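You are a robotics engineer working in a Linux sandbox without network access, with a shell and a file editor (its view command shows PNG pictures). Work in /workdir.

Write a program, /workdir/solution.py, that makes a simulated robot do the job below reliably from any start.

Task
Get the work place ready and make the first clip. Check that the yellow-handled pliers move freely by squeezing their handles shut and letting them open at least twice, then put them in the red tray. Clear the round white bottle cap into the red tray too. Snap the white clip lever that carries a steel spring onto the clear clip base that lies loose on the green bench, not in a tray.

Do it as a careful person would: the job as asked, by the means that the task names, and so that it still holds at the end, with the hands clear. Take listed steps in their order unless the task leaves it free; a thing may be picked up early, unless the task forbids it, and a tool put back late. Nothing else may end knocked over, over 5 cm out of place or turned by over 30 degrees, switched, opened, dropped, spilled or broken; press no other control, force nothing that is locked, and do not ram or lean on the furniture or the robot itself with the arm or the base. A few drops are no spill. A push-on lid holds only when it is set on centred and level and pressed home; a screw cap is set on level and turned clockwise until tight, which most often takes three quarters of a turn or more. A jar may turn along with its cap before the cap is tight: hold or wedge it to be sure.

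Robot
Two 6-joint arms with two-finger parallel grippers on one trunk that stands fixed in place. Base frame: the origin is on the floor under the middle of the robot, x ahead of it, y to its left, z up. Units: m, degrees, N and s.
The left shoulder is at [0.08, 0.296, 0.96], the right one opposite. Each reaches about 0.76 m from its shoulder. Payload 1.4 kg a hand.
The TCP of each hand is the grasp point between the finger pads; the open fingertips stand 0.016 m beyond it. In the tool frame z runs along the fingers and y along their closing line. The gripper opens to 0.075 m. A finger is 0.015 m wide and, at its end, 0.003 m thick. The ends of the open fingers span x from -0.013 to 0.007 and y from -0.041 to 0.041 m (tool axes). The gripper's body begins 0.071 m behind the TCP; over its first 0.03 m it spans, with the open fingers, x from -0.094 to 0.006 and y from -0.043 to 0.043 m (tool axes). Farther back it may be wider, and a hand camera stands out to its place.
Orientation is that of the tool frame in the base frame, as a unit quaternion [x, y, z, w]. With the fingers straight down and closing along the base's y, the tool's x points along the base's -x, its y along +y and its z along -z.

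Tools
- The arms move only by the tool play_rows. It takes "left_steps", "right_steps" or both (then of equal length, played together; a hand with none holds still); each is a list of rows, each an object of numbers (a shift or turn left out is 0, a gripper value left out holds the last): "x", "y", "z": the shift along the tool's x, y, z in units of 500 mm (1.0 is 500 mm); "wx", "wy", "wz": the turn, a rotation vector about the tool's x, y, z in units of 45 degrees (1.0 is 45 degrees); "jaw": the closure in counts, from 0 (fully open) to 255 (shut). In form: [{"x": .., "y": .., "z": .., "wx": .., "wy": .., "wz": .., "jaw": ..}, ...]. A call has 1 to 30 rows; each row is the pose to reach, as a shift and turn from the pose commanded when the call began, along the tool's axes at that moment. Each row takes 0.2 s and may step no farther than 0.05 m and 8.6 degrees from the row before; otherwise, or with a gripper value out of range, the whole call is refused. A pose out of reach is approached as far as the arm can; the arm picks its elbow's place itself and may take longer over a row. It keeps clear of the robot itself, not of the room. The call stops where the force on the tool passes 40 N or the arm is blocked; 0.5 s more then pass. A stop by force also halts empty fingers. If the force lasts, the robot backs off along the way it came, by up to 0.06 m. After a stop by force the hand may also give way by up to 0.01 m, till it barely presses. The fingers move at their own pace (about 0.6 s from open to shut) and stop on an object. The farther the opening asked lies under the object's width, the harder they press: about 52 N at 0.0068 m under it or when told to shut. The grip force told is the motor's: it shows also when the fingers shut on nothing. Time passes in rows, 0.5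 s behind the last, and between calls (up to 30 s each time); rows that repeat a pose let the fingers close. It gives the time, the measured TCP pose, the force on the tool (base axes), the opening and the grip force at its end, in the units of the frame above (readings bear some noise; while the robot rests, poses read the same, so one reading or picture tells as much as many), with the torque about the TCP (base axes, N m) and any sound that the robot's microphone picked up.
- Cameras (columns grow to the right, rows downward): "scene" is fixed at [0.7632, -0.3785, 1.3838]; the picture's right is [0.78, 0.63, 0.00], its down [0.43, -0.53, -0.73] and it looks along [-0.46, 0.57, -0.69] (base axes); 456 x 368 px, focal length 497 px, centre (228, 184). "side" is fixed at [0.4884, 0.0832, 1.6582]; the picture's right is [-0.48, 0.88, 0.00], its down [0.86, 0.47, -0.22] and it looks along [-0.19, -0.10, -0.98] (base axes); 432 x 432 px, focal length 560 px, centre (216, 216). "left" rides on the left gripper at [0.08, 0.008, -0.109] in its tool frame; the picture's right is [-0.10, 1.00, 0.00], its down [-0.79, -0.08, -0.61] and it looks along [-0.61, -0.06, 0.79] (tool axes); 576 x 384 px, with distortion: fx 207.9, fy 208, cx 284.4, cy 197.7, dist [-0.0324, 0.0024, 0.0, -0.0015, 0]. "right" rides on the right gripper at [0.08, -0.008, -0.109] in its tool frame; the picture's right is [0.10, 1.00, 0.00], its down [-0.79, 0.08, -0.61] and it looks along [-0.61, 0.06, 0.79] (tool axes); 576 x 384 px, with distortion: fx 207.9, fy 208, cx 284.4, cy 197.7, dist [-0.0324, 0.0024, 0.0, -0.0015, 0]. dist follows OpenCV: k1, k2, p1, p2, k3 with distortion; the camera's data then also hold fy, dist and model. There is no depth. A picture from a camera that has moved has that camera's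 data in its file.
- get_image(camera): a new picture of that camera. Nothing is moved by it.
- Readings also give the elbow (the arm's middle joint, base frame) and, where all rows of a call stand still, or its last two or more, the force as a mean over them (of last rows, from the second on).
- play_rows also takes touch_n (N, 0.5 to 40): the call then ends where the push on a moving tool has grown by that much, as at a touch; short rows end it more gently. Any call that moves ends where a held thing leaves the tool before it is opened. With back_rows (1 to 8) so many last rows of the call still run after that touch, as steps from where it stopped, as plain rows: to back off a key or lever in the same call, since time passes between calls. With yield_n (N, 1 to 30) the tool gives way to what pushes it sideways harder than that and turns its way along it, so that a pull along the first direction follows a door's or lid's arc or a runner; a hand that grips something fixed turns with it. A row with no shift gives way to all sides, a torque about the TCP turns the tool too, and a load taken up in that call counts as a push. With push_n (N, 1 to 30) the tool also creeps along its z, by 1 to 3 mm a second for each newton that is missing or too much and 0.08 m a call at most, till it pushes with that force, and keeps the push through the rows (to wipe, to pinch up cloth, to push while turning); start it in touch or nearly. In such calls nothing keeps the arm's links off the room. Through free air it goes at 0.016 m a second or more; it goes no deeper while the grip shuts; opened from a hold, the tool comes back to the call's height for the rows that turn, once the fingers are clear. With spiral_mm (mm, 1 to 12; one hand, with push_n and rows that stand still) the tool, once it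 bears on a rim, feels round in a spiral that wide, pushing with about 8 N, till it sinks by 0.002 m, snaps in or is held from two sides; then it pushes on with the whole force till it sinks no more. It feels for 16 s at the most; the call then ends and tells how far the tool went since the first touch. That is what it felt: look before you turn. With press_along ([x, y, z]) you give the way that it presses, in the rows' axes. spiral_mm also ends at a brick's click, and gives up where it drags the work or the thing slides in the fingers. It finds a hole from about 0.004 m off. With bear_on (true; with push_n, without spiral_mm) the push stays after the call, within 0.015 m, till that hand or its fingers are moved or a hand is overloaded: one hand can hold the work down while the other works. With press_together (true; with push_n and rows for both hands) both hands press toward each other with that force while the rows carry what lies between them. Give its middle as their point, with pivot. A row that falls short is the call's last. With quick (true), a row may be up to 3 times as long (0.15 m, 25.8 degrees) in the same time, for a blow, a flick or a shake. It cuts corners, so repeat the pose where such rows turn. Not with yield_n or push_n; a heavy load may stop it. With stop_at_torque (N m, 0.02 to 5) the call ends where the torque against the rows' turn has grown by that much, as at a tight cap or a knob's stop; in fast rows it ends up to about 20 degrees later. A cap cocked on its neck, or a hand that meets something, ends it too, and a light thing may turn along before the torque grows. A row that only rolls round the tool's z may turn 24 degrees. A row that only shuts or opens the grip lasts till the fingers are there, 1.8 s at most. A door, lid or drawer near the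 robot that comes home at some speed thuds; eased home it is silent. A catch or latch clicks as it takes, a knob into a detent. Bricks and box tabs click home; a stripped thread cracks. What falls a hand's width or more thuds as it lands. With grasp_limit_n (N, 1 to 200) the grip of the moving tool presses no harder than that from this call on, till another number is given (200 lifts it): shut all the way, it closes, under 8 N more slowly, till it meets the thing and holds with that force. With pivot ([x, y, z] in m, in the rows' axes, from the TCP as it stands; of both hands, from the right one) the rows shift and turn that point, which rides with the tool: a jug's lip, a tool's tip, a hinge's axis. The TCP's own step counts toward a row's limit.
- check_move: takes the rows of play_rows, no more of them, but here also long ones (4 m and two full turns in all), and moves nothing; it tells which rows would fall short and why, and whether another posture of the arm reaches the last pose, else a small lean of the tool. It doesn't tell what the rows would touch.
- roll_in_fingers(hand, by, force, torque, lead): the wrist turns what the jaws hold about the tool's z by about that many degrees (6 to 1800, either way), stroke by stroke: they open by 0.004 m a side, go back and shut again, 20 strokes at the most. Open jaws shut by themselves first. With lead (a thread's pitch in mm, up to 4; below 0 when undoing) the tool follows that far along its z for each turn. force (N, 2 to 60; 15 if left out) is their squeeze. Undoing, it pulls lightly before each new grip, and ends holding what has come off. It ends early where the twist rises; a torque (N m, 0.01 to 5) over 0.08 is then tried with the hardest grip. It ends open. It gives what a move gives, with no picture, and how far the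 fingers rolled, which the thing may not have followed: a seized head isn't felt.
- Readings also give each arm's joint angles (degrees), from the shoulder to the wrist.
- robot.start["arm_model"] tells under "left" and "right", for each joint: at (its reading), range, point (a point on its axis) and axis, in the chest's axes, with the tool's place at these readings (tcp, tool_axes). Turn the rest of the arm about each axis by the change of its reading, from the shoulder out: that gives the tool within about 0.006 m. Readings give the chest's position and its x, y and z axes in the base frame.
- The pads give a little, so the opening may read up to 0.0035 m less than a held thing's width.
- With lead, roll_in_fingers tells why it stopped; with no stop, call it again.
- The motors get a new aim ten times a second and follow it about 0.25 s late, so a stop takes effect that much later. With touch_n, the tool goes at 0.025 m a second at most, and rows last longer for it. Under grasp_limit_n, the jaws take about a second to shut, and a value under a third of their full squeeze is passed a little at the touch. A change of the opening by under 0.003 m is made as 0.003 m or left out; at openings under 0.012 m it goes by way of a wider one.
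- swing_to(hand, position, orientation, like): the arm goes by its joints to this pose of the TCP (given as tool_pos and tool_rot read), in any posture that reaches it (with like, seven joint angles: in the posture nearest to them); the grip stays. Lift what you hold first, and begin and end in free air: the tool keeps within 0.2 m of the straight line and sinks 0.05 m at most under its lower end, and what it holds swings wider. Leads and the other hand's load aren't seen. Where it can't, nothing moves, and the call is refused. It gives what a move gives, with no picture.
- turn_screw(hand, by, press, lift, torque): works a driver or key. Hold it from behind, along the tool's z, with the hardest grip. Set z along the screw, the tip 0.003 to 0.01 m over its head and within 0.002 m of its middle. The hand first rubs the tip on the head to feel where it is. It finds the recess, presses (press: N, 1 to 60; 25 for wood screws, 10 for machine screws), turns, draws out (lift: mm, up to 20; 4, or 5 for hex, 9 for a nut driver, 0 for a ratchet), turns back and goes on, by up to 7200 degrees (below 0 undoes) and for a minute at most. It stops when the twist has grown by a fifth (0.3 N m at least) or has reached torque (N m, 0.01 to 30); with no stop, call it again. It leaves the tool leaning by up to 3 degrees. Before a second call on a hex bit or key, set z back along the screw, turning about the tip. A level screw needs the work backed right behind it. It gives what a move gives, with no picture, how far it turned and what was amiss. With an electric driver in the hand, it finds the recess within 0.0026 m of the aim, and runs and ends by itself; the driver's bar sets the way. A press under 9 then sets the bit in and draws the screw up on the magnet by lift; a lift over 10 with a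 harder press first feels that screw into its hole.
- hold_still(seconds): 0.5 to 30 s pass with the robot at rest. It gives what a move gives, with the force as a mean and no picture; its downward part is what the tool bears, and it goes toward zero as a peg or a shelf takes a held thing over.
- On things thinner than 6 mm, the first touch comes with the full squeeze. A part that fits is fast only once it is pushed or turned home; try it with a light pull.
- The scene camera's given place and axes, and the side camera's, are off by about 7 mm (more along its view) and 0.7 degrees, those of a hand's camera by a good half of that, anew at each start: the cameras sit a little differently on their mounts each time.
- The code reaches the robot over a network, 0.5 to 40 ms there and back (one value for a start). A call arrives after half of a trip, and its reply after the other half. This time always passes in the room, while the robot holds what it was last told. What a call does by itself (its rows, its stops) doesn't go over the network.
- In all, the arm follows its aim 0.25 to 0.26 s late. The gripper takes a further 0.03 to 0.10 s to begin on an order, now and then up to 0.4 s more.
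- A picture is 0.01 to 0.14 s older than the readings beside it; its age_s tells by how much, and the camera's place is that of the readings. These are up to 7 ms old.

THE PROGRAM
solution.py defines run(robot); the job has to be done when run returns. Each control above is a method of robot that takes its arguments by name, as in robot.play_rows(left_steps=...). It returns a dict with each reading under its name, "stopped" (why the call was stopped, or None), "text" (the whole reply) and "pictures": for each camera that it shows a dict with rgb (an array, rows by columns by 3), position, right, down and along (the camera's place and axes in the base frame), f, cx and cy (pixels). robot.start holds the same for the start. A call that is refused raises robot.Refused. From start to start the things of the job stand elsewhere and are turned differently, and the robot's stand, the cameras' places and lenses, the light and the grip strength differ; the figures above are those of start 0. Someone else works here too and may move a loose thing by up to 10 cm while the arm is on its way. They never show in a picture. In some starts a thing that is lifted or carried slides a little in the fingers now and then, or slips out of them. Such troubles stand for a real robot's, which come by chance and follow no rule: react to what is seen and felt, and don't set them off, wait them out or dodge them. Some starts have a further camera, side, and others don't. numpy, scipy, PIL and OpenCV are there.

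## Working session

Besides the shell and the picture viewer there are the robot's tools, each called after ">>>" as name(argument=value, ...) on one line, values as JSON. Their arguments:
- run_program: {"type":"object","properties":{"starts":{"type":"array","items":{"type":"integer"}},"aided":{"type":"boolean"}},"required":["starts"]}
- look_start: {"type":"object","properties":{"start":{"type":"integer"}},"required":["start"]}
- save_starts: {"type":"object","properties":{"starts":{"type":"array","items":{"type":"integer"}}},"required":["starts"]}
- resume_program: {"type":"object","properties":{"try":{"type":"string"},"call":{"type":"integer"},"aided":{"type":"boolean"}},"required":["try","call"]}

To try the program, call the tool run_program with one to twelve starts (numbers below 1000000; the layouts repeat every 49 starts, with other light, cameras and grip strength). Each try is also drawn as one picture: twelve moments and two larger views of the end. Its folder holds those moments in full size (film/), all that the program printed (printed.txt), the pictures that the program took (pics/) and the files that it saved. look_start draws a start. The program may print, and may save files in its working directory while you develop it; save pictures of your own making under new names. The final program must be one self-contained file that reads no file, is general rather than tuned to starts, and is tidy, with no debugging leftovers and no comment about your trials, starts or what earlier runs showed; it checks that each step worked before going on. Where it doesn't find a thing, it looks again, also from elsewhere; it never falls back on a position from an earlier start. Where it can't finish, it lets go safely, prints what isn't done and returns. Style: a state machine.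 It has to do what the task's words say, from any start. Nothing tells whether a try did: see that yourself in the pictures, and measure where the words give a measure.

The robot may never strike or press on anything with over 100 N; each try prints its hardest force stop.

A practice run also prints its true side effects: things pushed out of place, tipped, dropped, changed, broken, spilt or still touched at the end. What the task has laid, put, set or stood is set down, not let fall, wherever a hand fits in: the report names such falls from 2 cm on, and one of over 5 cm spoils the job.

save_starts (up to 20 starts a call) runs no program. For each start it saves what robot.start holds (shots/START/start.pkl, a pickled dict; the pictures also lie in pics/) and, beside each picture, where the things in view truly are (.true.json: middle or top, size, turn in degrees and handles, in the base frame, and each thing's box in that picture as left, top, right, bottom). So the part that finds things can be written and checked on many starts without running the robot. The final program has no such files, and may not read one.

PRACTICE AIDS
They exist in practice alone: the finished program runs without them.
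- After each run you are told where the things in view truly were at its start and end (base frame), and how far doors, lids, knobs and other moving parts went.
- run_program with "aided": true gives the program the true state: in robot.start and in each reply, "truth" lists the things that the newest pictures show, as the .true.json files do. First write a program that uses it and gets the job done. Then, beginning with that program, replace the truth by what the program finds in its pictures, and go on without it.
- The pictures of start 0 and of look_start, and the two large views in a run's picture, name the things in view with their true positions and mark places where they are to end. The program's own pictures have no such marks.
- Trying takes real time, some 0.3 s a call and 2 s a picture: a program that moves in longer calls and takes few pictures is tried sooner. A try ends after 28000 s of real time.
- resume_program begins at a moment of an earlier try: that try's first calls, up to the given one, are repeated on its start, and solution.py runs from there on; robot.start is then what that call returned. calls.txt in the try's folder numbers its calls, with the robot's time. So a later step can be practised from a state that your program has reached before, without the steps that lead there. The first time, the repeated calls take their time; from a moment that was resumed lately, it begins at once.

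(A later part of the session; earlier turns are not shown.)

```bash
cd /workdir; cat src/e_arm.py src/f_room.py
```

```text
# ---------------------------------------------------------------- moving an arm

JOINT_RANGE = np.array([[-120, -80, 16, -87.5, -88, -118], [120, 118, 170, 87.5, 88, 118]])
FRICTION_LAG = np.array([0.25, 0.75, 0.45, 0.28, 0.35, 0.3])
STIFFNESS = np.radians([80, 80, 80, 10, 10, 10])
SHOULDER, FINE_JOINTS = 1, [1, 3, 4]
FINGERTIP = np.array([0.0, 0.0, TIP_Z])


class Setback(Exception):
    """A step did not work as planned."""


def hand_at(tip, facing, lean=0.0, bank=0.0):
    """Tool pose with its fingertips at `tip` and its camera toward `facing`, leant that way and banked aside."""
    rot = turn(z=facing) @ turn(y=lean) @ turn(x=180 + bank)
    return Pose(np.asarray(tip) - rot @ FINGERTIP, rot)


def lowest_corner(tool, gap):
    corners = [(x * MM, side * gap / 2, z * MM) for x, z in ((6, 17), (-5.9, 14.5)) for side in (1, -1)]
    return tool(corners)[:, 2].min()


def between(start, end, share):
    return Pose(start.pos + share * (end.pos - start.pos), turn(*share * turn_of(end.rot @ start.rot.T)) @ start.rot)


def apart(one, other):
    """Distance (m) and turn (degrees) between two poses."""
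    return np.linalg.norm(one.pos - other.pos), np.linalg.norm(turn_of(one.rot @ other.rot.T))


class Arm:
    """Moves one arm to true poses, allowing for its joints' errors and friction.

    `load` is the kind of thing in the fingers and `held` the pose of its shape in the tool's axes."""

    def __init__(self, hand, robot, estimate):
        self.hand, self.robot, self.estimate = hand, robot, estimate
        self.load, self.held = None, None
        self.read(robot.start)
        self.command = self.joints

    def read(self, reply):
        self.joints = inverse(self.hand, read_pose(reply, self.hand))
        self.gap = reply[self.hand + "_finger_gap"]
        self.force = np.array(reply[self.hand + "_ft_force"])
        self.heard = " ".join(line for line in reply["text"].splitlines() if line.startswith("heard"))

    @property
    def tool(self):
        return self.estimate.tool(self.hand, self.joints)

    def play(self, path, gap=None, **options):
        """Run through joint commands, one to a row."""
        for first in range(0, len(path), 30):
            part, origin, rows = path[first:first + 30], forward(self.hand, self.command).inv(), []
            for joints in part:
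                step = origin @ forward(self.hand, joints)
                values = map(float, [*step.pos / 0.5, *turn_of(step.rot) / 45])
                rows.append(dict(zip(("x", "y", "z", "wx", "wy", "wz"), values)))
                if gap is not None:
                    rows[-1]["jaw"] = int(round(255 * np.clip(1 - gap / FULL_GAP, 0, 1)))
            reply = self.robot.play_rows(**{self.hand + "_steps": rows}, **options)
            self.read(reply)
            trouble = reply["stopped"] or ("out of reach" in reply["text"] and "a pose was out of reach")
            self.command = self.joints if trouble else part[-1]
            if self.load and self.gap < 0.006:
                trouble = f"the {self.load.name} slipped out of the fingers"
                self.load = None
            if trouble:
                raise Setback(f"{self.hand} arm: {trouble}")

    def follow(self, waypoints, pace=0.04, **options):
        """Pass through joint readings, each joint commanded ahead by its friction."""
        path, reached, command = [], self.joints, self.command
        for joints in waypoints:
            goal = np.clip(joints + FRICTION_LAG * np.tanh((joints - reached) / 0.1), *JOINT_RANGE)
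            probes = [forward(self.hand, command + (goal - command) * share) for share in np.linspace(0, 1, 9)]
            count = int(8 * np.max(np.array([apart(a, b) for a, b in zip(probes, probes[1:])]) / [pace, 7.5])) + 1
            path += [command + (goal - command) * (row + 1) / count for row in range(count)]
            reached, command = joints, goal
        self.play(path, **options)

    def line(self, start, end, spacing=0.02):
        count = int(np.max(np.array(apart(start, end)) / [spacing, 7])) + 1
        return [self.estimate.joints_for(self.hand, between(start, end, (row + 1) / count)) for row in range(count)]

    def glide(self, tool, spacing=0.02, **options):
        self.follow(self.line(self.tool, tool, spacing), **options)

    def slopes(self, point):
        """How far (m) a point of the tool moves for one degree of each joint."""
        here = self.tool(point)
        return np.array([self.estimate.tool(self.hand, self.joints + step)(point) - here
                         for step in 0.01 * np.eye(6)]) / 0.01

    def nudge(self, shift, point=FINGERTIP):
        """Move a point of the tool a little, in one row and by the joints that do it most exactly."""
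        slopes = self.slopes(point)[FINE_JOINTS]
        steps = np.linalg.solve(slopes.T, shift)
        way = np.sign(steps) * (np.abs(steps) * np.linalg.norm(slopes, axis=1) > 0.12 * MM)
        slack = 0.55 * FRICTION_LAG[FINE_JOINTS] - way * (self.command - self.joints)[FINE_JOINTS]
        command = self.command.copy()
        command[FINE_JOINTS] += way * (np.abs(steps) + np.maximum(slack, 0))
        self.play([command])

    def settle(self, place, within, tries=12):
        """Nudge the fingertips till they are within (sideways, upward) of a place."""
        for _ in range(tries):
            miss = place - self.tool(FINGERTIP)
            if np.hypot(*miss[:2]) < within[0] and abs(miss[2]) < within[1]:
                return
            self.nudge(0.7 * miss * min(1.0, 0.008 / np.linalg.norm(miss)))

    def dip(self, depth):
        """Lower the hand (below 0: raise it) by the shoulder alone, which leaves the soft wrist as it is."""
        step = -depth / self.slopes(FINGERTIP)[SHOULDER, 2]
        command = self.command.copy()
        command[SHOULDER] = self.joints[SHOULDER] + step + np.sign(step) * FRICTION_LAG[SHOULDER]
        self.play([command])

    def press(self, force, point=FINGERTIP):
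        """Bear down at a point of the tool with a force (N), by commanding each joint ahead of where it is held."""
        torques = np.degrees(self.slopes(point)) @ (-force * UP)
        goal = self.joints + torques / STIFFNESS
        self.play([self.command + (goal - self.command) * share for share in (0.35, 0.7, 1.0)])

    def lower_onto(self, height, beyond=0.014):
        """Sink till something holds the hand up; the fingertips are expected to stop near this height."""
        start = self.tool
        for aim in np.arange(height - 0.003, height - beyond - 0.001, -0.002):
            self.follow(self.line(self.tool, start.raised(aim - start(FINGERTIP)[2]), 0.004), pace=0.008)
            if self.tool(FINGERTIP)[2] - aim > 0.003 and self.force[2] > 3.5:
                return True
        return False

    def grip(self, gap, rows=2, **options):
        self.play([self.command] * rows, gap=gap, **options)
        return self.gap

# ---------------------------------------------------------------- free space and the choice of grasps

CELL, GRID_CORNER, GRID_SIZE = 0.005, np.array([0.1, -0.45, BENCH_Z]), (150, 190, 29)
PLENTY, EASY, FEASIBLE = 12.0, 4.0, -1.0
FAR = 0.04


def hand_wires():
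    """Edges of one finger with the jaws shut, and of the gripper's body and its camera, in the tool's axes."""
    sections = [(16, -5, 3), (0, -19, 7), (-14, -30, 9), (-32, -45, 19), (-50, -65, 22)]
    finger = [patch for (z0, x0, y0), (z1, x1, y1) in zip(sections, sections[1:])
              for patch in walls(1, box(x0, 6, 0, y0), z0, box(x1, 6, 0, y1), z1)]
    body = prism(1, 1, box(-94, 6, -50, 50), -110, -71) + prism(1, 1, box(60, 100, -30, 30), -130, -92)
    return wire(Shape(finger).loops(Pose()), 6 * MM), wire(Shape(body).loops(Pose()), 12 * MM)


FINGER_WIRE, BODY_WIRE = hand_wires()


def hand_points(gap):
    finger = FINGER_WIRE + [0, gap / 2, 0]
    return np.vstack([finger, finger * [1, -1, 1], BODY_WIRE])


def nearest(tree, points):
    return min(tree.query(points, distance_upper_bound=FAR)[0].min(), FAR)


class Room:
    """What stands on the bench: all space is taken as solid until the bench has been seen through it."""

    def __init__(self, estimate):
        self.estimate = estimate
        self.points = np.float32(GRID_CORNER + CELL * np.moveaxis(np.indices(GRID_SIZE), 0, -1))
        self.free = np.zeros(GRID_SIZE, bool)
        self.solid = self.elbow_room = None

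    def carve(self, view, things):
        bench = is_bench(cv2.GaussianBlur(view.rgb, (0, 0), 1.0)) & (view.hidden == 0)
        bench = cv2.erode(np.uint8(bench), np.ones((3, 3), np.uint8))
        for level in range(GRID_SIZE[2]):
            self.free[..., level] |= view.sample(bench, self.points[:, :, level]) > 0
        covered = np.zeros(GRID_SIZE[:2], np.uint8)
        for kind in things:
            cells = self.cells(self.estimate.place(kind)(kind.outline))[:, ::-1]
            cv2.fillConvexPoly(covered, cv2.convexHull(np.ascontiguousarray(cells)), 1)
        self.free[..., 0] |= ndimage.binary_dilation(covered, iterations=2)

    @staticmethod
    def cells(points):
        return np.clip(np.round((points - GRID_CORNER)[:, :2] / CELL), 0, np.array(GRID_SIZE[:2]) - 1).astype(np.int32)

    def build(self):
        labels, _ = ndimage.label(ndimage.binary_opening(self.free[..., 0], iterations=2))
        bench = labels == 1 + np.argmax(np.bincount(labels.ravel(), minlength=2)[1:])
        taken = ndimage.binary_opening(np.maximum.accumulate(bench, axis=0) & ~self.free[..., 0], np.ones((3, 3)))
        self.elbow_room = CELL * ndimage.distance_transform_edt(ndimage.binary_fill_holes(bench) & ~taken)
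        solid = ~self.free & ndimage.binary_dilation(taken, iterations=3)[..., None]
        self.solid = cKDTree(self.points[solid])

    def clearance(self, points, spared):
        """Distance of points from the known things, but for those spared, and from all else on the bench."""
        things = [nearest(kind.edges, self.estimate.place(kind).inv()(points))
                  for kind in self.estimate.things() if kind not in spared]
        return min(things, default=FAR), nearest(self.solid, points)

    def spots(self, kind):
        """Poses on the bare bench at which a thing could lie with room round it."""
        here = self.estimate.place(kind)(kind.mark) if self.estimate.knows(kind) else np.array([*WORK_CENTRE, 0])
        for centre in self.points[::5, ::5, 0][self.elbow_room[::5, ::5] > 0.04]:
            if np.hypot(*(centre[:2] - WORK_CENTRE)) < 0.25:
                for yaw in range(0, 360, 30):
                    pose = on_bench(centre - turn(z=yaw) @ kind.mark, yaw)
                    points = pose(kind.edges.data[::4])
                    if (self.elbow_room[tuple(self.cells(points).T)].min() > 0.02
                            and self.clearance(points, [kind])[0] > 0.03):
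                        yield np.hypot(*(centre - here)[:2]), pose


class Grasp:
    """The tool's pose in the frame of a thing, with the fingers' opening, the grip's force and the width it finds."""

    def __init__(self, tool, opening, force=0.0, widths=(0, 0), cost=0.0, least_elbow=38):
        self.tool, self.opening, self.force, self.widths = tool, opening * MM, force, np.array(widths) * MM
        self.cost, self.least_elbow = cost, least_elbow
        self.points = hand_points(self.opening)


def grasps(along, facings, leans, banks, opening, force, widths):
    """Grasps with the fingertips down on the bench, at a place (mm) along a thing's axis."""
    found = []
    for facing in facings:
        for lean in leans:
            for bank in banks:
                tool = hand_at((along * MM, 0, 0), facing, lean, bank)
                found.append(Grasp(tool.raised(-lowest_corner(tool, opening * MM)), opening, force, widths,
                                   cost=0.08 * abs(lean - 8) + 0.4 * abs(bank)))
    return found


LEANS = (-20, -10, 0, 10, 20, 30, 38)
CARRYING = {PLIERS: grasps(-2, (0, 180), LEANS, (0, 8, -8), 28, 40, (13, 20)),
            CAP: grasps(0, range(0, 360, 30), (0, 15, 28, 38), (0,), 38, 10, (22, 31)),
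            BASE: grasps(-4, (0, 180), LEANS, (0, 8, -8), 26, 12, (10, 16)),
            LEVER: grasps(-3, (0, 180), LEANS, (0,), 28, 15, (13, 20))}
SQUEEZING = grasps(45, (0, 180), LEANS, (0,), 75, 45, (35, 56))

Option = namedtuple("Option", "ease hand grasp goal", defaults=(None, None, None))


def free_choice(choices):
    return [Option(PLENTY - grasp.cost, hand, grasp) for hand in HANDS for grasp in choices]


class Planner:
    """Chooses hand, grasp and goal by their ease: the least of what the joints and the surroundings have to spare."""

    def __init__(self, estimate, room):
        self.estimate, self.room = estimate, room

    def ease(self, kind, hand, grasp, pose, to_beat):
        tool = pose @ grasp.tool
        ease = min(joint_room(self.estimate.joints_for(hand, tool), grasp.least_elbow), PLENTY)
        if ease - grasp.cost > to_beat:
            things, others = self.room.clearance(tool(grasp.points), [kind])
            ease = min(ease, 3 * things / MM - 4, others / MM - 6, (tool(BODY_WIRE)[:, 2].min() - BENCH_Z) / MM - 8)
        return ease - grasp.cost

    def best_at(self, kind, pose, options):
        """The easiest of these options for a thing that lies at this pose."""
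        best = Option(FEASIBLE)
        for option in sorted(options, key=lambda option: -option.ease):
            if option.ease <= best.ease:
                break
            ease = min(option.ease, self.ease(kind, option.hand, option.grasp, pose, best.ease))
            if ease > best.ease:
                best = option._replace(ease=ease)
        return best

    def carrying(self, kind, goals, options):
        """These options, each with its easiest goal among pairs of ease and pose."""
        goals, found = sorted(goals, key=lambda goal: -goal[0]), []
        for option in options:
            best = Option(FEASIBLE)
            for bound, goal in goals:
                if min(bound, option.ease) <= best.ease:
                    break
                ease = min(bound, option.ease, self.ease(kind, option.hand, option.grasp, goal, best.ease))
                if ease > best.ease:
                    best = option._replace(ease=ease, goal=goal)
            found += [best] * bool(best.hand)
        return found

    def relay(self, kind, options):
        """The easiest way to carry a thing to a spot on the bench at which one of these options is easy."""
        def top(choices):
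            return sorted(choices, key=lambda option: -option.ease)[:10]

        place = self.estimate.place(kind)
        picks = top(self.best_at(kind, place, [option]) for option in free_choice(CARRYING[kind]))
        options = top(options)
        goals = [(self.best_at(kind, spot, options).ease - 12 * way, spot) for way, spot in self.room.spots(kind)]
        return top(self.carrying(kind, goals, [pick for pick in picks if pick.hand]) + [Option(FEASIBLE)])[0]

    def tray_goals(self, kind):
        """Poses in the tray, in the frame of the thing as it lies on the bench, with their ease."""
        tray, stowed = self.estimate.place(TRAY), STOWED[kind]
        if kind is PLIERS:
            poses = [Pose(rot=turn(z=end)) @ Pose((0, -side * 0.009, 0), turn(z=side * 8))
                     for end in (0, 180) for side in (1, -1)]
            return [(PLENTY, tray @ pose @ stowed.rest) for pose in poses]
        places = [tray((x, y, 0)) for x in np.linspace(-0.027, 0.027, 10) for y in np.linspace(-0.016, 0.016, 9)]
        rooms = [self.room.clearance(on_bench(place)(stowed.edges.data), [kind])[0] for place in places]
        return [(3 * rooms[at] / MM, on_bench(places[at], yaw) @ stowed.rest)
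                for at in np.argsort(rooms)[-3:] for yaw in range(0, 360, 20)]
```

```bash
cd /workdir; cat src/g_clip.py src/h_job.py
```

```text
# ---------------------------------------------------------------- setting the lever on the base

SEATED = Pose((-2.8 * MM, 0, 4.0 * MM))
NOTCHES = np.array([-1.3 * MM, 0, 0])
ON_POSTS, HOVER = 3.9 * MM, 1.4 * MM
AIM = np.array([-0.5, 0.0]) * MM

LEVER_GRASP = Grasp(grasps(-6.0, [0], [18], [0], 28, 0, 0)[0].tool, 28, 35, (13, 19))
GRIP_RISE = 1.3 * MM
SEAT_GRASP = Grasp(SEATED @ LEVER.rest.inv() @ LEVER_GRASP.tool.raised(GRIP_RISE), 28, least_elbow=56)


class Seating:
    """Brings the held lever's two notches down over the base's two posts and presses it home.

    The notches leave half a millimetre of play and the loose base is dragged along by any touch, so the lever is lined
    up by sight just over the posts and dipped; where it lands on them, it is lifted and lined up anew."""

    def __init__(self, arm, eyes):
        self.arm, self.eyes, self.estimate = arm, eyes, eyes.estimate
        self.dips = 0

    @property
    def notches(self):
        return self.arm.held(NOTCHES)

    def offset(self):
        """Where the lever's notches are from their seat, in the base's axes."""
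        return (self.estimate.place(BASE) @ SEATED).inv()(self.arm.tool(self.notches)) - NOTCHES

    def over(self, behind, height):
        return (self.estimate.place(BASE) @ Pose((-behind, 0, height)) @ SEATED) @ self.arm.held.inv()

    def see_lever(self, view):
        """Measure how the lever sits in the fingers."""
        own, fingers, guess = view.from_pose(self.estimate.lens(view)), fingers_at(Pose(), view.gap), self.arm.held
        match = Match(own, fingers + [(LEVER.shape, guess)], margin=8, window=own.pixels(guess(LEVER.shape.points)))

        def pose_at(x):
            match.blur = 0.3 + 0.25 * np.exp(x[4])
            return Pose(guess.pos + x[:3] * MM, guess.rot @ turn(z=x[3]))

        self.arm.held = pose_at(match.refine(lambda x: fingers + [(LEVER.shape, pose_at(x))], [0.2, 0.2, 0.3, 1, 0.3],
                                             [3, 1, 0.15, 6, 1], rounds=14))
        if match.quality < 0.6:
            raise Setback("the lever does not sit in the fingers as it should")

    def see_base_end(self):
        """Place the base by its round end, which shows beyond the lever."""
        view, place = self.eyes.view(self.arm.hand), self.estimate.place(BASE)
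        match = Match(view, BASE.parts(place), margin=10)

        def pose_at(x):
            match.blur = 0.3 + 0.25 * np.exp(x[2])
            return place @ Pose((x[0] * MM, x[1] * MM, 0))

        pose = pose_at(match.refine(lambda x: BASE.parts(pose_at(x)), [0.2, 0.2, 0.3], [5, 5, 1], rounds=14))
        self.quality = match.quality
        self.estimate.expect(BASE, pose, 0.003)

    def stand_behind(self):
        """From behind the base both parts show whole, which gives the turn between them."""
        arm = self.arm
        arm.glide(arm.tool.raised(max(0.0, 0.011 - self.offset()[2])), spacing=0.004)
        for _ in range(3):
            arm.glide(self.over(0.024, 0.011))
            view = self.eyes.view(arm.hand)
            self.see_lever(view)
            self.estimate.expect(BASE, self.estimate.place(BASE), 0.008)
            if not self.eyes.track(view, BASE):
                self.estimate.forget(BASE)
                raise Setback("the base is not where it was")
            distance, angle = apart(arm.tool, self.over(0.024, 0.011))
            if distance < 0.006 and angle < 2:
                break
        arm.glide(self.over(0, 0.009), spacing=0.005)

    def line_up(self, aim, height, within):
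        """Hover so that a dip would bring the notches to the aim at the height of the posts' tops."""
        slope = self.arm.slopes(self.notches)[SHOULDER] @ self.estimate.place(BASE).rot
        for _ in range(12):
            self.see_base_end()
            offset = self.offset()
            miss = aim - (offset + slope / slope[2] * (ON_POSTS - offset[2]))[:2]
            rise = ON_POSTS + height - offset[2]
            self.miss = miss
            if np.hypot(*miss) < within and abs(rise) < 0.7 * height:
                return
            shift = np.r_[miss, 0] + slope / slope[2] * rise * (abs(rise) > 0.4 * height)
            self.arm.nudge(0.7 * self.estimate.place(BASE).rot @ shift, self.notches)

    def feel_posts(self):
        """Rest the lever's plate on the posts, to learn their height exactly."""
        arm = self.arm
        self.line_up(np.array([-3.5 * MM, 0]), 0.003, 0.001)
        for _ in range(8):
            before = self.offset()[2]
            arm.dip(0.004)
            if before - self.offset()[2] < 0.0006 and before < ON_POSTS + 0.003:
                self.estimate.update([arm.hand], lambda: self.offset()[2:] - ON_POSTS, [0.0001], gate=np.inf)
                return self.lift()
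        raise Setback("the base's posts were not felt")

    def lift(self):
        for _ in range(5):
            rise = ON_POSTS + HOVER - self.offset()[2]
            if rise < 0.3 * HOVER:
                return
            self.arm.dip(-rise)

    def dips_in(self):
        """One try to get the posts into the notches; each aims a little farther round the expected place."""
        reach = 0.16 * MM * np.sqrt(self.dips)
        aim = AIM + reach * turn(z=137.5 * self.dips)[:2, 0] * [1, 0.7]
        self.dips += 1
        self.line_up(aim, HOVER, 0.25 * MM)
        for _ in range(2):
            self.arm.dip(0.004)
        if self.offset()[2] < ON_POSTS - 1.3 * MM:
            return True
        self.lift()
        return False

    def snaps_home(self):
        for force in (5, 9, 13, 16, 19, 22):
            self.arm.press(force, self.notches)
            if "snap" in self.arm.heard:
                self.arm.press(2, self.notches)
                return True
        self.arm.press(2, self.notches)
        self.lift()
        return False

    def run(self):
        self.stand_behind()
        self.feel_posts()
        for _ in range(8):
            if any(self.dips_in() for _ in range(3)):
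                if self.snaps_home():
                    return
                break
            self.stand_behind()
        raise Setback("the lever did not snap onto the base")

# ---------------------------------------------------------------- the job

PARKED = np.array([0, -10, 80, 75, 0, 0.0])
LOOKOUTS = np.array([[-32, 33, 80, 57, 0, -25.0], [-20, 33, 85, 60, 0, 70.0]])
MIRROR = {"left": np.ones(6), "right": np.array([-1, 1, 1, 1, -1, -1.0])}
LOOK_HEIGHT = 0.09


class Worker:
    """The skills: looking round, taking things and setting them down. One arm works while the other is parked."""

    def __init__(self, robot):
        self.estimate = Estimate()
        self.arms = {hand: Arm(hand, robot, self.estimate) for hand in HANDS}
        self.eyes = Eyes(robot, self.estimate, self.arms)
        self.room = Room(self.estimate)
        self.planner = Planner(self.estimate, self.room)

    def look(self, camera, wanted=(), picture=None):
        view = self.eyes.view(camera, picture)
        seen = self.eyes.scan(view, wanted)
        self.room.carve(view, seen)
        return seen

    def rise(self, arm, height=0.14):
        arm.glide(arm.tool.raised(max(0.0, BENCH_Z + height - arm.tool(FINGERTIP)[2])))

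    def park(self, arm):
        if np.abs(arm.joints - PARKED).max() > 3:
            self.rise(arm)
            arm.follow([PARKED])

    def use(self, hand):
        for other in HANDS:
            if other != hand:
                self.park(self.arms[other])
        return self.arms[hand]

    def look_round(self, hand, wanted):
        """Look from high up, from two places; yields what each look shows."""
        arm = self.use(hand)
        self.rise(arm)
        for joints in LOOKOUTS:
            arm.follow([joints * MIRROR[hand]], gap=None if arm.load else FULL_GAP)
            yield self.look(hand, wanted())

    def find(self, *kinds):
        """Look for one thing in any of its forms, with one camera after the other; returns the form seen."""
        for kind in kinds:
            self.estimate.forget(kind)
        for hand in HANDS:
            for seen in self.look_round(hand, lambda: kinds):
                for kind in kinds:
                    if kind in seen:
                        return kind
        self.park(self.arms["right"])
        for camera in self.eyes.fixed:
            for kind in set(kinds) & set(self.look(camera, kinds)):
                return kind
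        raise Setback(f"the {kinds[0].name} is not to be seen")

    def need(self, *kinds):
        for kind in kinds:
            if not self.estimate.knows(kind):
                self.find(kind)

    def expect_to_see(self, arm, kind, view=None):
        """A thing that ought to show to the hand's camera has to be where it was."""
        view = view or self.eyes.view(arm.hand)
        if self.eyes.in_sight(view, kind) and not self.eyes.track(view, kind):
            self.estimate.forget(kind)
            raise Setback(f"the {kind.name} is not where it was")

    def travel(self, arm, goal, **options):
        """Go to a tool pose, no higher than it takes to stay clear of everything."""
        first, last = arm.joints, self.estimate.joints_for(arm.hand, goal)
        count = int(np.abs(last - first).max() / 6) + 2
        shares = np.linspace(0, 1, count)
        poses = [self.estimate.tool(arm.hand, first + share * (last - first)) for share in shares]
        ends = np.interp(shares, (0, 1), (arm.tool(FINGERTIP)[2], goal(FINGERTIP)[2]))
        points = hand_points(options.get("gap", arm.gap))
        if arm.load:
            points = np.vstack([points, arm.held(arm.load.shape.points)])
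        for height in BENCH_Z + np.arange(0.02, 0.17, 0.01):
            route = [pose.raised(max(height, end) - pose(FINGERTIP)[2]) for pose, end in zip(poses, ends)]
            if all(min(self.room.clearance(pose(points), [])) > 0.015 for pose in route):
                break
        level = [self.estimate.joints_for(arm.hand, pose) for pose in route[1:]]
        arm.follow(arm.line(arm.tool, route[0]) + level + arm.line(route[-1], goal), pace=0.025, **options)

    def reach(self, kind, option, rise=0.5 * MM):
        """Bring the open fingers down round a thing, looking at it on the way, and leave them just off the bench."""
        arm, grasp, planned = self.use(option.hand), option.grasp, self.estimate.place(kind)

        def tool(height):
            place = self.estimate.place(kind)
            return (place if kind.period else Pose(place.pos, planned.rot)).raised(height) @ grasp.tool

        self.travel(arm, tool(LOOK_HEIGHT), gap=FULL_GAP)
        if kind not in self.look(arm.hand):
            self.estimate.forget(kind)
            raise Setback(f"the {kind.name} is not where it was")
        for height in (0.04, 0.016):
            arm.glide(tool(height), gap=grasp.opening)
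            self.expect_to_see(arm, kind)
        arm.settle(tool(0.014)(FINGERTIP), (0.001, 0.002))
        floor = tool(0)(FINGERTIP)[2]
        if not arm.lower_onto(floor) or arm.tool(FINGERTIP)[2] > floor + 0.005:
            raise Setback(f"the fingers did not get down beside the {kind.name}")
        self.estimate.update([arm.hand], lambda: arm.tool(FINGERTIP)[2:] - floor + 0.0009, [0.0004])
        arm.dip(-rise - 0.001)
        self.expect_to_see(arm, kind)
        arm.settle(tool(rise)(FINGERTIP), (0.0008, 0.0005))
        self.expect_to_see(arm, kind)
        arm.settle(tool(rise)(FINGERTIP), (0.0008, 0.0005))
        return arm

    def take(self, kind, option, **approach):
        arm, grasp = self.reach(kind, option, **approach), option.grasp
        held = arm.tool.inv() @ self.estimate.place(kind)
        arm.grip(0, rows=5, grasp_limit_n=4)
        arm.grip(0, grasp_limit_n=grasp.force)
        self.estimate.forget(kind)
        if not grasp.widths[0] < arm.gap < grasp.widths[1]:
            raise Setback(f"the fingers missed the {kind.name}")
        arm.load, arm.held = kind, Pose(held.pos * [1, 0, 1], grasp.tool.inv().rot) @ kind.rest
        arm.glide(arm.tool.raised(0.018), spacing=0.005)
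        return arm

    def release(self, arm, opening):
        arm.play([arm.joints])
        arm.load = None
        arm.grip(opening, rows=3)
        arm.glide(arm.tool.raised(0.045), spacing=0.008)

    def set_down(self, arm, goal, opening, form, landmark=None):
        """Lower the held thing till it is borne, and let go. `goal` is its pose, from the landmark if there is one."""
        def pose():
            return self.estimate.place(landmark) @ goal if landmark else goal

        def tool(height):
            return pose().raised(height) @ arm.load.rest @ arm.held.inv()

        self.travel(arm, tool(0.045))
        if landmark:
            self.look_before_setting_down(arm, landmark)
        arm.glide(tool(0.028 if landmark else 0.008))
        arm.settle(tool(0.028 if landmark else 0.008)(FINGERTIP), (0.001, 0.002))
        arm.glide(tool(0.006), spacing=0.005)
        arm.settle(tool(0.005)(FINGERTIP), (0.0015, 0.002))
        floor = tool(0)(FINGERTIP)[2]
        if not arm.lower_onto(floor) or arm.tool(FINGERTIP)[2] > floor + 0.012:
            raise Setback(f"the {form.name} did not come to rest at the right height")
        self.estimate.expect(form, pose(), 0.008)
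        self.release(arm, opening)

    def look_before_setting_down(self, arm, landmark):
        seen = self.look(arm.hand)
        if landmark not in seen and not set(seen) & set(STOWED.values()):
            self.estimate.forget(landmark)
            raise Setback(f"the {landmark.name} is not where it was")

    def confirm(self, arm, form):
        """Look at a thing that has just been let go."""
        self.rise(arm, LOOK_HEIGHT + 0.02)
        arm.grip(FULL_GAP)
        if form not in self.look(arm.hand):
            self.estimate.forget(form)
            raise Setback(f"the {form.name} does not lie as it was set down")

    def choose(self, kind, options):
        """The easiest option; where none is easy, the thing is first carried to a better spot."""
        best = self.planner.best_at(kind, self.estimate.place(kind), options)
        if best.ease < EASY:
            relay = self.planner.relay(kind, options)
            if relay.ease > best.ease + 2:
                arm = self.take(kind, relay)
                self.set_down(arm, relay.goal, relay.grasp.opening, kind)
                self.confirm(arm, kind)
                best = self.planner.best_at(kind, self.estimate.place(kind), options)
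        if not best.hand:
            raise Setback(f"the {kind.name} cannot be reached")
        return best

    def free_hands(self):
        """Set down on the bench what a hand still holds, open it and lift it clear."""
        for arm in self.arms.values():
            if arm.load:
                self.need(*(kind for kind in (TRAY, BASE) if kind is not arm.load))
                kind, grasp = arm.load, Grasp(arm.load.rest @ arm.held.inv(), arm.gap / MM + 10)
                below = arm.tool(arm.held.pos)
                goals = [(PLENTY - 50 * np.hypot(*(spot.pos - below)[:2]), spot) for _, spot in self.room.spots(kind)]
                for option in self.planner.carrying(kind, goals, [Option(PLENTY, arm.hand, grasp)]):
                    self.set_down(arm, option.goal, grasp.opening, kind)
            if arm.tool(FINGERTIP)[2] < BENCH_Z + 0.04 and not arm.load:
                self.release(arm, max(arm.gap, 0.03))


class Job(Worker):
    """The state machine. A state that meets a setback is entered again, with free hands and after a new look."""

    STATES = {"survey": "finding the things", "check_pliers": "checking the pliers",
              "stow_pliers": "putting the pliers in the tray", "stow_cap": "putting the cap in the tray",
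              "make_clip": "snapping the lever onto the base"}
    TRIES = 6

    def __init__(self, robot):
        super().__init__(robot)
        self.robot = robot

    def run(self):
        states, setbacks, undone = list(self.STATES), Counter(), []
        while states:
            state = states[0]
            try:
                self.free_hands()
                getattr(self, state)()
                states.pop(0)
            except (Setback, self.robot.Refused) as setback:
                print(f"Setback in {self.STATES[state]}: {setback}")
                setbacks[state] += 1
                if setbacks[state] == self.TRIES:
                    undone.append(self.STATES[states.pop(0)])
        self.withdraw()
        print("Not done: " + "; ".join(undone) if undone else "The job is done.")

    def withdraw(self):
        for step in (self.free_hands, self.free_hands, *(lambda a=arm: self.park(a) for arm in self.arms.values())):
            try:
                step()
            except (Setback, self.robot.Refused) as setback:
                print(f"Setback in withdrawing: {setback}")

    def survey(self):
        def missing():
            return [kind for kind in KINDS if not self.estimate.knows(kind)]

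        for camera in self.eyes.fixed[::-1]:
            self.look(camera, missing())
        for hand in HANDS:
            list(self.look_round(hand, missing))
        self.room.build()

    def check_pliers(self):
        self.need(PLIERS)
        option = self.choose(PLIERS, free_choice(SQUEEZING))
        arm, (least, most) = self.reach(PLIERS, option, rise=1 * MM), option.grasp.widths
        for _ in range(3):
            shut = arm.grip(0, rows=7, grasp_limit_n=option.grasp.force)
            arm.grip(FULL_GAP, rows=4)
            if not least < shut < most:
                raise Setback("the pliers' handles did not shut")
        self.release(arm, FULL_GAP)
        self.estimate.expect(PLIERS, self.estimate.place(PLIERS), 0.008)
        self.confirm(arm, PLIERS)

    def stow(self, kind):
        stowed = STOWED[kind]
        if not self.estimate.knows(kind) and self.find(kind, stowed) is stowed:
            return
        self.need(TRAY)
        options = self.planner.carrying(kind, self.planner.tray_goals(kind), free_choice(CARRYING[kind]))
        option = self.choose(kind, options)
        goal = self.estimate.place(TRAY).inv() @ option.goal
        arm = self.take(kind, option)
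        self.set_down(arm, goal, option.grasp.opening, stowed, landmark=TRAY)
        self.confirm(arm, stowed)

    def stow_pliers(self):
        self.stow(PLIERS)

    def stow_cap(self):
        self.stow(CAP)

    def make_clip(self):
        self.need(LEVER, BASE)
        option = self.choose(LEVER, free_choice([LEVER_GRASP]))
        self.choose(BASE, [Option(PLENTY, option.hand, SEAT_GRASP)])
        arm = self.take(LEVER, option, rise=GRIP_RISE)
        seating = Seating(arm, self.eyes)
        self.travel(arm, seating.over(0.024, 0.02))
        seating.run()
        self.release(arm, option.grasp.opening)


def run(robot):
    Job(robot).run()
```

```bash
cd /workdir; cat dev/mk.sh dev/dbg.py dev/quiet.py dev/replay.py dev/load.py dev/sub.py dev/seatlib.py dev/mkseat.py; ls runs | tail -20
```

```text
cd /workdir; cat src/[a-z]_*.py dev/rec.py "$@" > solution.py

import time as _time
def _wrap(cls,name,after):
    old=getattr(cls,name)
    def new(self,*a,**k):
        t=_time.process_time(); r=old(self,*a,**k); after(self,r,_time.process_time()-t,*a,**k); return r
    setattr(cls,name,new)
RB=[None]
def P(*a): print('[%d]'%RB[0].n,*a)
def _tp(n):
    try: return RB[0].tp(n)
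    except KeyError: return np.zeros(3),0,0
def _opt(o):
    if not o.hand: return 'none'
    r=o.grasp.tool.rot; return '%s ease %.1f face %.0f lean %.0f bank %.0f'%(o.hand,o.ease,heading(r[:,0]),np.degrees(np.arcsin(-r[2,0])),np.degrees(np.arcsin(r[2,1])))+(' goal %s %.0f'%((o.goal.pos[:2]*1000).round(),o.goal.yaw) if o.goal else '')
def _err(E,k):
    p,y,t=_tp(k.name); e=E.place(k); c=e({'pliers':[.0165,0,0]}.get(k.name,[0,0,0]))*1000
    return '%s %s %.0f'%(k.name,(c-p)[:2].round(),wrap(e.yaw-y) if k.period==360 else 0)
_wrap(Job,'survey',lambda s,r,t:P('survey %.0fs'%t,[_err(s.estimate,k) for k in s.estimate.things()]))
_wrap(Planner,'relay',lambda s,r,t,k,o:P('relay %.1fs'%t,k.name,_opt(r)))
_wrap(Worker,'choose',lambda s,r,t,k,o:P('choose',k.name,_opt(r)))
_wrap(Worker,'find',lambda s,r,t,*k:P('found',_err(s.estimate,r),r in KINDS))
_wrap(Worker,'reach',lambda s,r,t,k,o,rise=.0005:P('reached',k.name,'miss',((s.estimate.place(k)@o.grasp.tool).raised(rise).pos-r.tool.pos)*-1000 if k.period else '','q',r.joints.round()))
_wrap(Worker,'take',lambda s,r,t,k,o,**kw:P('took',k.name,'gap %.1f'%(r.gap*1000),'held',r.held.pos*1000))
_wrap(Worker,'confirm',lambda s,r,t,a,k:P('confirmed',_err(s.estimate,k),'true z,tilt',_tp(k.name)[0][2],_tp(k.name)[2]))
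def _tr():
    (a,ya,ta),(b,yb,tb)=_tp('lever'),_tp('base'); return 'T %s %d %d|%d'%(((a-b)@turn(z=yb)+[2.8,0,-1]).round(),wrap(ya-yb),ta,tb)
_wrap(Seating,'stand_behind',lambda s,r,t:P('behind gap %.1f'%(s.arm.gap*1000),'held',s.arm.held.pos*1000,'q',s.arm.joints.round(),_tr()))
_wrap(Seating,'line_up',lambda s,r,t,aim,h,w:P('  lined aim',aim*1000,'land',(aim-s.miss)*1000,'z %.1f q %.2f'%(s.offset()[2]*1000,s.quality)))
_lift=Seating.lift
def _l(s):
    s.see_base_end(); P('  down',s.offset()*1000,'Fz',s.arm.force[2],_tr()); _lift(s)
Seating.lift=_l
_wrap(Seating,'dips_in',lambda s,r,t:r and P('  IN after',s.dips,s.offset()*1000))
_press=Arm.press
def _p(a,f,pt=FINGERTIP):
    _press(a,f,pt); P('    press',f,'z %.1f'%((a.tool(pt)[2]-.754)*1000),'Fz',a.force[2],'gap %.1f'%(a.gap*1000),a.heard)
Arm.press=_p
def run(robot):
    RB[0]=rb=Rec(robot)
    try:
        if globals().get('ONLY'): Job.STATES={k:v for k,v in Job.STATES.items() if k in ONLY}
        Job(rb).run()
    finally: rb.save()
_wrap(Worker,'set_down',lambda s,r,t,a,g,o,f,**k:P('set down',f.name))
_wrap(Arm,'lower_onto',lambda s,r,t,h,**k:P('  lowered',r,'%.1f above, Fz %.1f'%((s.tool(FINGERTIP)[2]-h)*1000,s.force[2])))

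_run0=run
def run(robot):
    import sys,io,builtins
    real=sys.stdout; sys.stdout=f=open('dbg.txt','w')
    try: _run0(robot)
    finally:
        sys.stdout=real; f.close()
        L=open('dbg.txt').read().splitlines(); print('\n'.join([l for l in L if l.startswith(('Setback','Not','The job'))][-6:]))
# usage: exec this, then job=replay(run,stop) ; the logged replies are fed in order
exec(open('/workdir/dev/load.py').read())
def read_log(run):
    f=open(glob.glob(f'/workdir/runs/{run}/log.pkl')[0],'rb'); L=[]
    while True:
        try: x=pickle.load(f)
        except (EOFError,pickle.UnpicklingError): return L
        if isinstance(x,list): return x
        L.append(x)
class Stop(Exception): pass
class Fake:
    class Refused(Exception): pass
    def __init__(s,run,stop):
        s.L=read_log(run); s.start=s.L[0][2]; s.i=0; s.stop=stop; s.extra=0
    def __getattr__(s,n):
        def f(**k):
            s.i+=1
            if s.i>s.stop or s.i>=len(s.L): s.i-=1; raise Stop('end')
            if s.L[s.i][0]!=n and n=='play_rows':
                s.i-=1; s.extra+=1
                if s.extra>40: raise Stop('diverged')
                return [l for l in s.L[:s.i+1] if l[0]!='get_image'][-1][2]
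            while s.L[s.i][0]!=n:
                for a in s.job.arms.values(): a.read(s.L[s.i][2])
                s.i+=1
            s.extra=0
            if n=='get_image' and k!=s.L[s.i][1]: raise Stop('other camera')
            if 'refused' in s.L[s.i][2]: raise s.Refused(s.L[s.i][2]['refused'])
            return s.L[s.i][2]
        return f
def replay(run,stop=10**6,hook=None,only=None):
    global FK
    FK=Fake(run,stop)
    if only: Job.STATES={k:v for k,v in Job.STATES.items() if k in only}
    FK.job=job=Job(FK)
    if hook: hook(job)
    try: job.run()
    except Stop as e: print('stopped:',e,FK.i)
    return job
def verbose(lo,hi):
    old=Sighting.__init__
    def new(s,view,kind,guess):
        old(s,view,kind,guess)
        if lo<=FK.i<=hi: print('  [%d] fit %s like %.2f shown %.2f size %.0f moved %s %.0f'%(FK.i,kind.name,s.likeness,s.shown,s.size,((s.pose.pos-guess.pos)*1000).round(1),wrap(s.pose.yaw-guess.yaw)))
    Sighting.__init__=new
    ot=Estimate.take_sighting
    def ts(E,s):
        r=s.measure_of(E.camera(s.view),E.place(s.kind))-s.measure; ok=ot(E,s)
        if lo<=FK.i<=hi: print('  [%d]   take %s res %.1f %.1f %.1f %.1f%% %s'%(FK.i,s.kind.name,r[0],r[1],wrap(r[2]) if s.kind.period else 0,r[3]*100,'' if ok else 'REJ'))
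        return ok
    Estimate.take_sighting=ts
    tr=Eyes.track
    def t(e,view,kind):
        r=tr(e,view,kind)
        if lo<=FK.i<=hi and e.estimate.knows(kind) and not r: print('  [%d] track %s failed; shows %.2f doubt %.1f'%(FK.i,kind.name,kind.share_shown(view,e.estimate.place(kind)),1000*e.estimate.doubt(view,kind)))
        return r
    Eyes.track=t
def overlay(view,parts,K=3,margin=25,size=None):
    uv=np.vstack([view.pixels(p(s.points)) for s,p in parts]); lo=np.maximum(uv.min(0)-margin,0).astype(int); hi=np.minimum(uv.max(0)+margin,view.rgb.shape[1::-1]).astype(int)
    if size: K=min(size[0]/(hi-lo)[0],size[1]/(hi-lo)[1])
    im=cv2.resize(np.uint8(view.rgb[lo[1]:hi[1],lo[0]:hi[0],::-1]),None,fx=K,fy=K,interpolation=cv2.INTER_CUBIC)
    lab=np.zeros(im.shape[:2],np.uint8); n=0
    for s,p in parts:
        for m,c in zip(s.materials,s.loops(p)): cv2.fillPoly(lab,[np.round(((view.pixels(c)-lo+.5)*K-.5)*16).astype(np.int32)],m and m+n,cv2.LINE_8,4)
        n+=5
    e=(lab!=np.roll(lab,1,0))|(lab!=np.roll(lab,1,1)); im[e]=(255,0,255)
    if size: im=cv2.copyMakeBorder(im,0,900,0,900,0)[:size[1],:size[0]]
    return im
def collect(calls,names=None):
    out=[]; old=Sighting.__init__
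    def new(s,view,kind,guess):
        old(s,view,kind,guess)
        if FK.i in calls and (names is None or kind.name in names): s.call=FK.i; s.cam=view.pose; out.append(s)
    Sighting.__init__=new
    return out
def draw(S,size=(500,330),N=3):
    ims=[]
    for s in S:
        im=overlay(s.view.from_pose(s.cam),s.kind.parts(s.pose),size=size); cv2.putText(im,'%d %s %.2f'%(s.call,s.kind.name,s.likeness),(3,16),0,.55,(0,255,255),2); ims.append(im)
    sheet(ims,N)
def pics(run,calls,size=(400,267)):
    L=Fake(run,0).L; ims=[]
    for i in calls:
        im=cv2.resize(np.uint8(L[i][2]['pictures'][L[i][1]['camera']]['rgb'][...,::-1]),size,interpolation=cv2.INTER_AREA); cv2.putText(im,'%s:%d'%(run[-2:],i),(3,16),0,.55,(0,255,255),2); ims.append(im)
    return ims
def piccalls(run,lo,hi): return [i for i,l in enumerate(Fake(run,0).L) if l[0]=='get_image' and lo<=i<=hi]
def moves(run,names=('long-nose pliers','white bottle cap','clear clip base','sprung white clip lever','red reject tray')):
    last={}
    for i,(n,k,r) in enumerate(Fake(run,0).L):
        for t in r.get('truth',[]):
            if t['name'] in names:
                p=np.array(t['centre'])*1000; o=last.get(t['name'])
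                if o is not None and (np.linalg.norm(p-o[1])>4 or abs(wrap(t['yaw']-o[2]))>8): print('  %s moved between %d and %d: %s yaw %d tilt %d'%(t['name'],o[0],i,(p-o[1]).round(),wrap(t['yaw']-o[2]),t['tilt']))
                last[t['name']]=(i,p,t['yaw'])
def roommap(job,K=3):
    R=job.room; H=np.zeros(GRID_SIZE[:2]); d=R.solid.data; c=R.cells(d); np.maximum.at(H,tuple(c.T),d[:,2]-BENCH_Z+.005)
    im=cv2.applyColorMap(np.uint8(np.clip(H/.145*255,0,255)),cv2.COLORMAP_JET); im[H==0]=(60,60,60); im[(H==0)&(R.elbow_room>0)]=(200,200,200)
    im=cv2.resize(im,None,fx=K,fy=K,interpolation=cv2.INTER_NEAREST)
    px=lambda p:(((p-GRID_CORNER)[...,:2]/CELL+.5)*K)[...,::-1].round().astype(np.int32)
    for k in job.estimate.things():
        for c in k.shape.loops(job.estimate.place(k)@k.rest): cv2.polylines(im,[np.ascontiguousarray(px(c))],True,(0,0,0))
    return im,px
def with_down_look(after=None):
    lift=Seating.lift
    def l(s):
        s.see_base_end()
        if after: after(s)
        lift(s)
    Seating.lift=l
def truth():
    T={}
    for l in FK.L[max(0,FK.i-30):FK.i+1]:
        for t in l[2].get('truth',[]): T[t['name']]=t
    return T
import pickle,sys,time,json,glob,os
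for f in sorted(glob.glob('/workdir/'+os.environ.get('SRC','src')+'/[a-z]_*.py')): exec(compile(open(f).read(),f,'exec'))
np.set_printoptions(precision=2,suppress=True,linewidth=200)
TN={'tray':'red reject tray','pliers':'long-nose pliers','cap':'white bottle cap','base':'clear clip base','lever':'sprung white clip lever'}
def true_poses(things):
    T={t['name']:t for t in things}; P={}
    for k,n in TN.items():
        if n in T: P[k]=on_bench(T[n]['centre'],T[n]['yaw'])
    if 'reject tray' in T and 'tray' not in P: P['tray']=on_bench(T['reject tray']['top'],T['reject tray']['yaw'])
    if 'pliers handle' in T and 'pliers' in P: P['pliers']=on_bench(T['pliers handle']['pivot'],T['long-nose pliers']['yaw']-3)
    return P
def shot_things(i,cams=('scene','side','left','right')):
    return sum([json.load(open(f'/workdir/shots/{i}/pics/000_{c}.true.json'))['things'] for c in cams],[])
def shot(i): return pickle.load(open(f'/workdir/shots/{i}/start.pkl','rb'))
def plot(series,title='',size=(420,300)):
    im=np.full((size[1],size[0],3),255,np.uint8); A=np.concatenate([np.ravel(s) for s in series]); lo,hi=A.min(),A.max()
    for s,c in zip(series,[(0,0,0),(255,0,0),(0,0,255),(0,160,0),(200,0,200)]):
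        P=np.c_[np.linspace(8,size[0]-8,len(s)),size[1]-8-(np.array(s)-lo)/(hi-lo+1e-9)*(size[1]-30)].round().astype(np.int32)
        cv2.polylines(im,[P],False,c,1,cv2.LINE_AA); [cv2.circle(im,tuple(p),2,c,-1) for p in P]
    cv2.putText(im,'%s [%.2f..%.2f]'%(title,lo,hi),(3,14),0,.45,(0,0,0),1); return im
def sheet(ims,N=3,name='a'):
    while len(ims)%N: ims.append(ims[0]*0)
    cv2.imwrite(f'/workdir/dev/{name}.png',np.vstack([np.hstack(ims[i:i+N]) for i in range(0,len(ims),N)]))
def sub(f,a,b):
    f='/workdir/'+f; s=open(f).read(); assert s.count(a)==1,(f,a,s.count(a)); open(f,'w').write(s.replace(a,b))
exec(open('/workdir/dev/load.py').read())
def load_all(): return [d for f in sorted(glob.glob('/workdir/dev/seat/*.pkl')) for d in pickle.load(open(f,'rb'))]
def view_of(d):
    pic=dict(d['pic']); im=np.zeros((384,576,3),np.uint8); x,y=d['lo']; im[y:y+130,x:x+100]=d['crop']; pic['rgb']=im
    v=View('left',pic); v.pose=Pose(*d['lens']); return v
def true_rel(d):
    a,b=d['tl'],d['tb']; return np.r_[(np.array(a['centre'])-b['centre'])@turn(z=b['yaw'])*1000+[2.8,0,-1],wrap(a['yaw']-b['yaw'])]
def rel(lever,base):
    p=(base@SEATED).inv()@lever; return np.r_[p.pos*1000,p.yaw]
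def groups(D):
    G={}; 
    for d in D: G.setdefault((d['run'],d['seat']),[]).append(d)
    return G
exec(open('/workdir/dev/replay.py').read())
import io,contextlib
D=[]; LAST=[None]; ov=Eyes.view; tup=lambda p:(p.pos,p.rot)
def v(e,*a):
    LAST[0]=ov(e,*a); return LAST[0]
Eyes.view=v
def note(s,tag):
    view=LAST[0]; E=s.estimate; T=truth(); r=FK.L[FK.i][2]; pic=dict(r['pictures'][view.name]); 
    uv=view.pixels((s.arm.held.pos),E.lens(view)).astype(int); im=pic['rgb']; pic['rgb']=None
    D.append(dict(run=sys.argv[1],call=FK.i,tag=tag,seat=id(s)%9973,pic=pic,lo=uv-[50,90],crop=im[uv[1]-90:uv[1]+40,uv[0]-50:uv[0]+50].copy(),gap=view.gap,lens=tup(E.lens(view)),tool=tup(s.arm.tool),held=tup(s.arm.held),base=tup(E.place(BASE)),off=s.offset(),tb=T.get(TN['base']),tl=T.get(TN['lever']),joints=s.arm.joints,command=s.arm.command))
sb=Seating.see_base_end
def f(s): sb(s); note(s,'hover')
Seating.see_base_end=f
def down(s): D[-1]['tag']='down'
with_down_look(down)
tr=Eyes.track; CUR=[None]
si=Seating.stand_behind
def g(s): CUR[0]=s; si(s); CUR[0]=None
Seating.stand_behind=g
def t(e,view,kind):
    r=tr(e,view,kind)
    if CUR[0]: note(CUR[0],'behind')
    return r
Eyes.track=t
di=Seating.dips_in
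def d(s):
    r=di(s); h=[x for x in D if x['tag']=='hover'][-1]; h['in']=r; h['land']=None; return r
Seating.dips_in=d
with contextlib.redirect_stdout(io.StringIO()): replay(sys.argv[1])
print(sys.argv[1],FK.i,len(FK.L),len(D))
os.makedirs('dev/seat',exist_ok=True); pickle.dump(D,open('dev/seat/%s.pkl'%sys.argv[1],'wb'))
025_start3
026_start3
027_start3
028_start3
029_start3
030_start3
031_start3
032_start3
033_start3
034_start3
035_start3
036_start0
036_start1
036_start2
037_start14
037_start4
037_start5
037_start6
037_start7
037_start8
```

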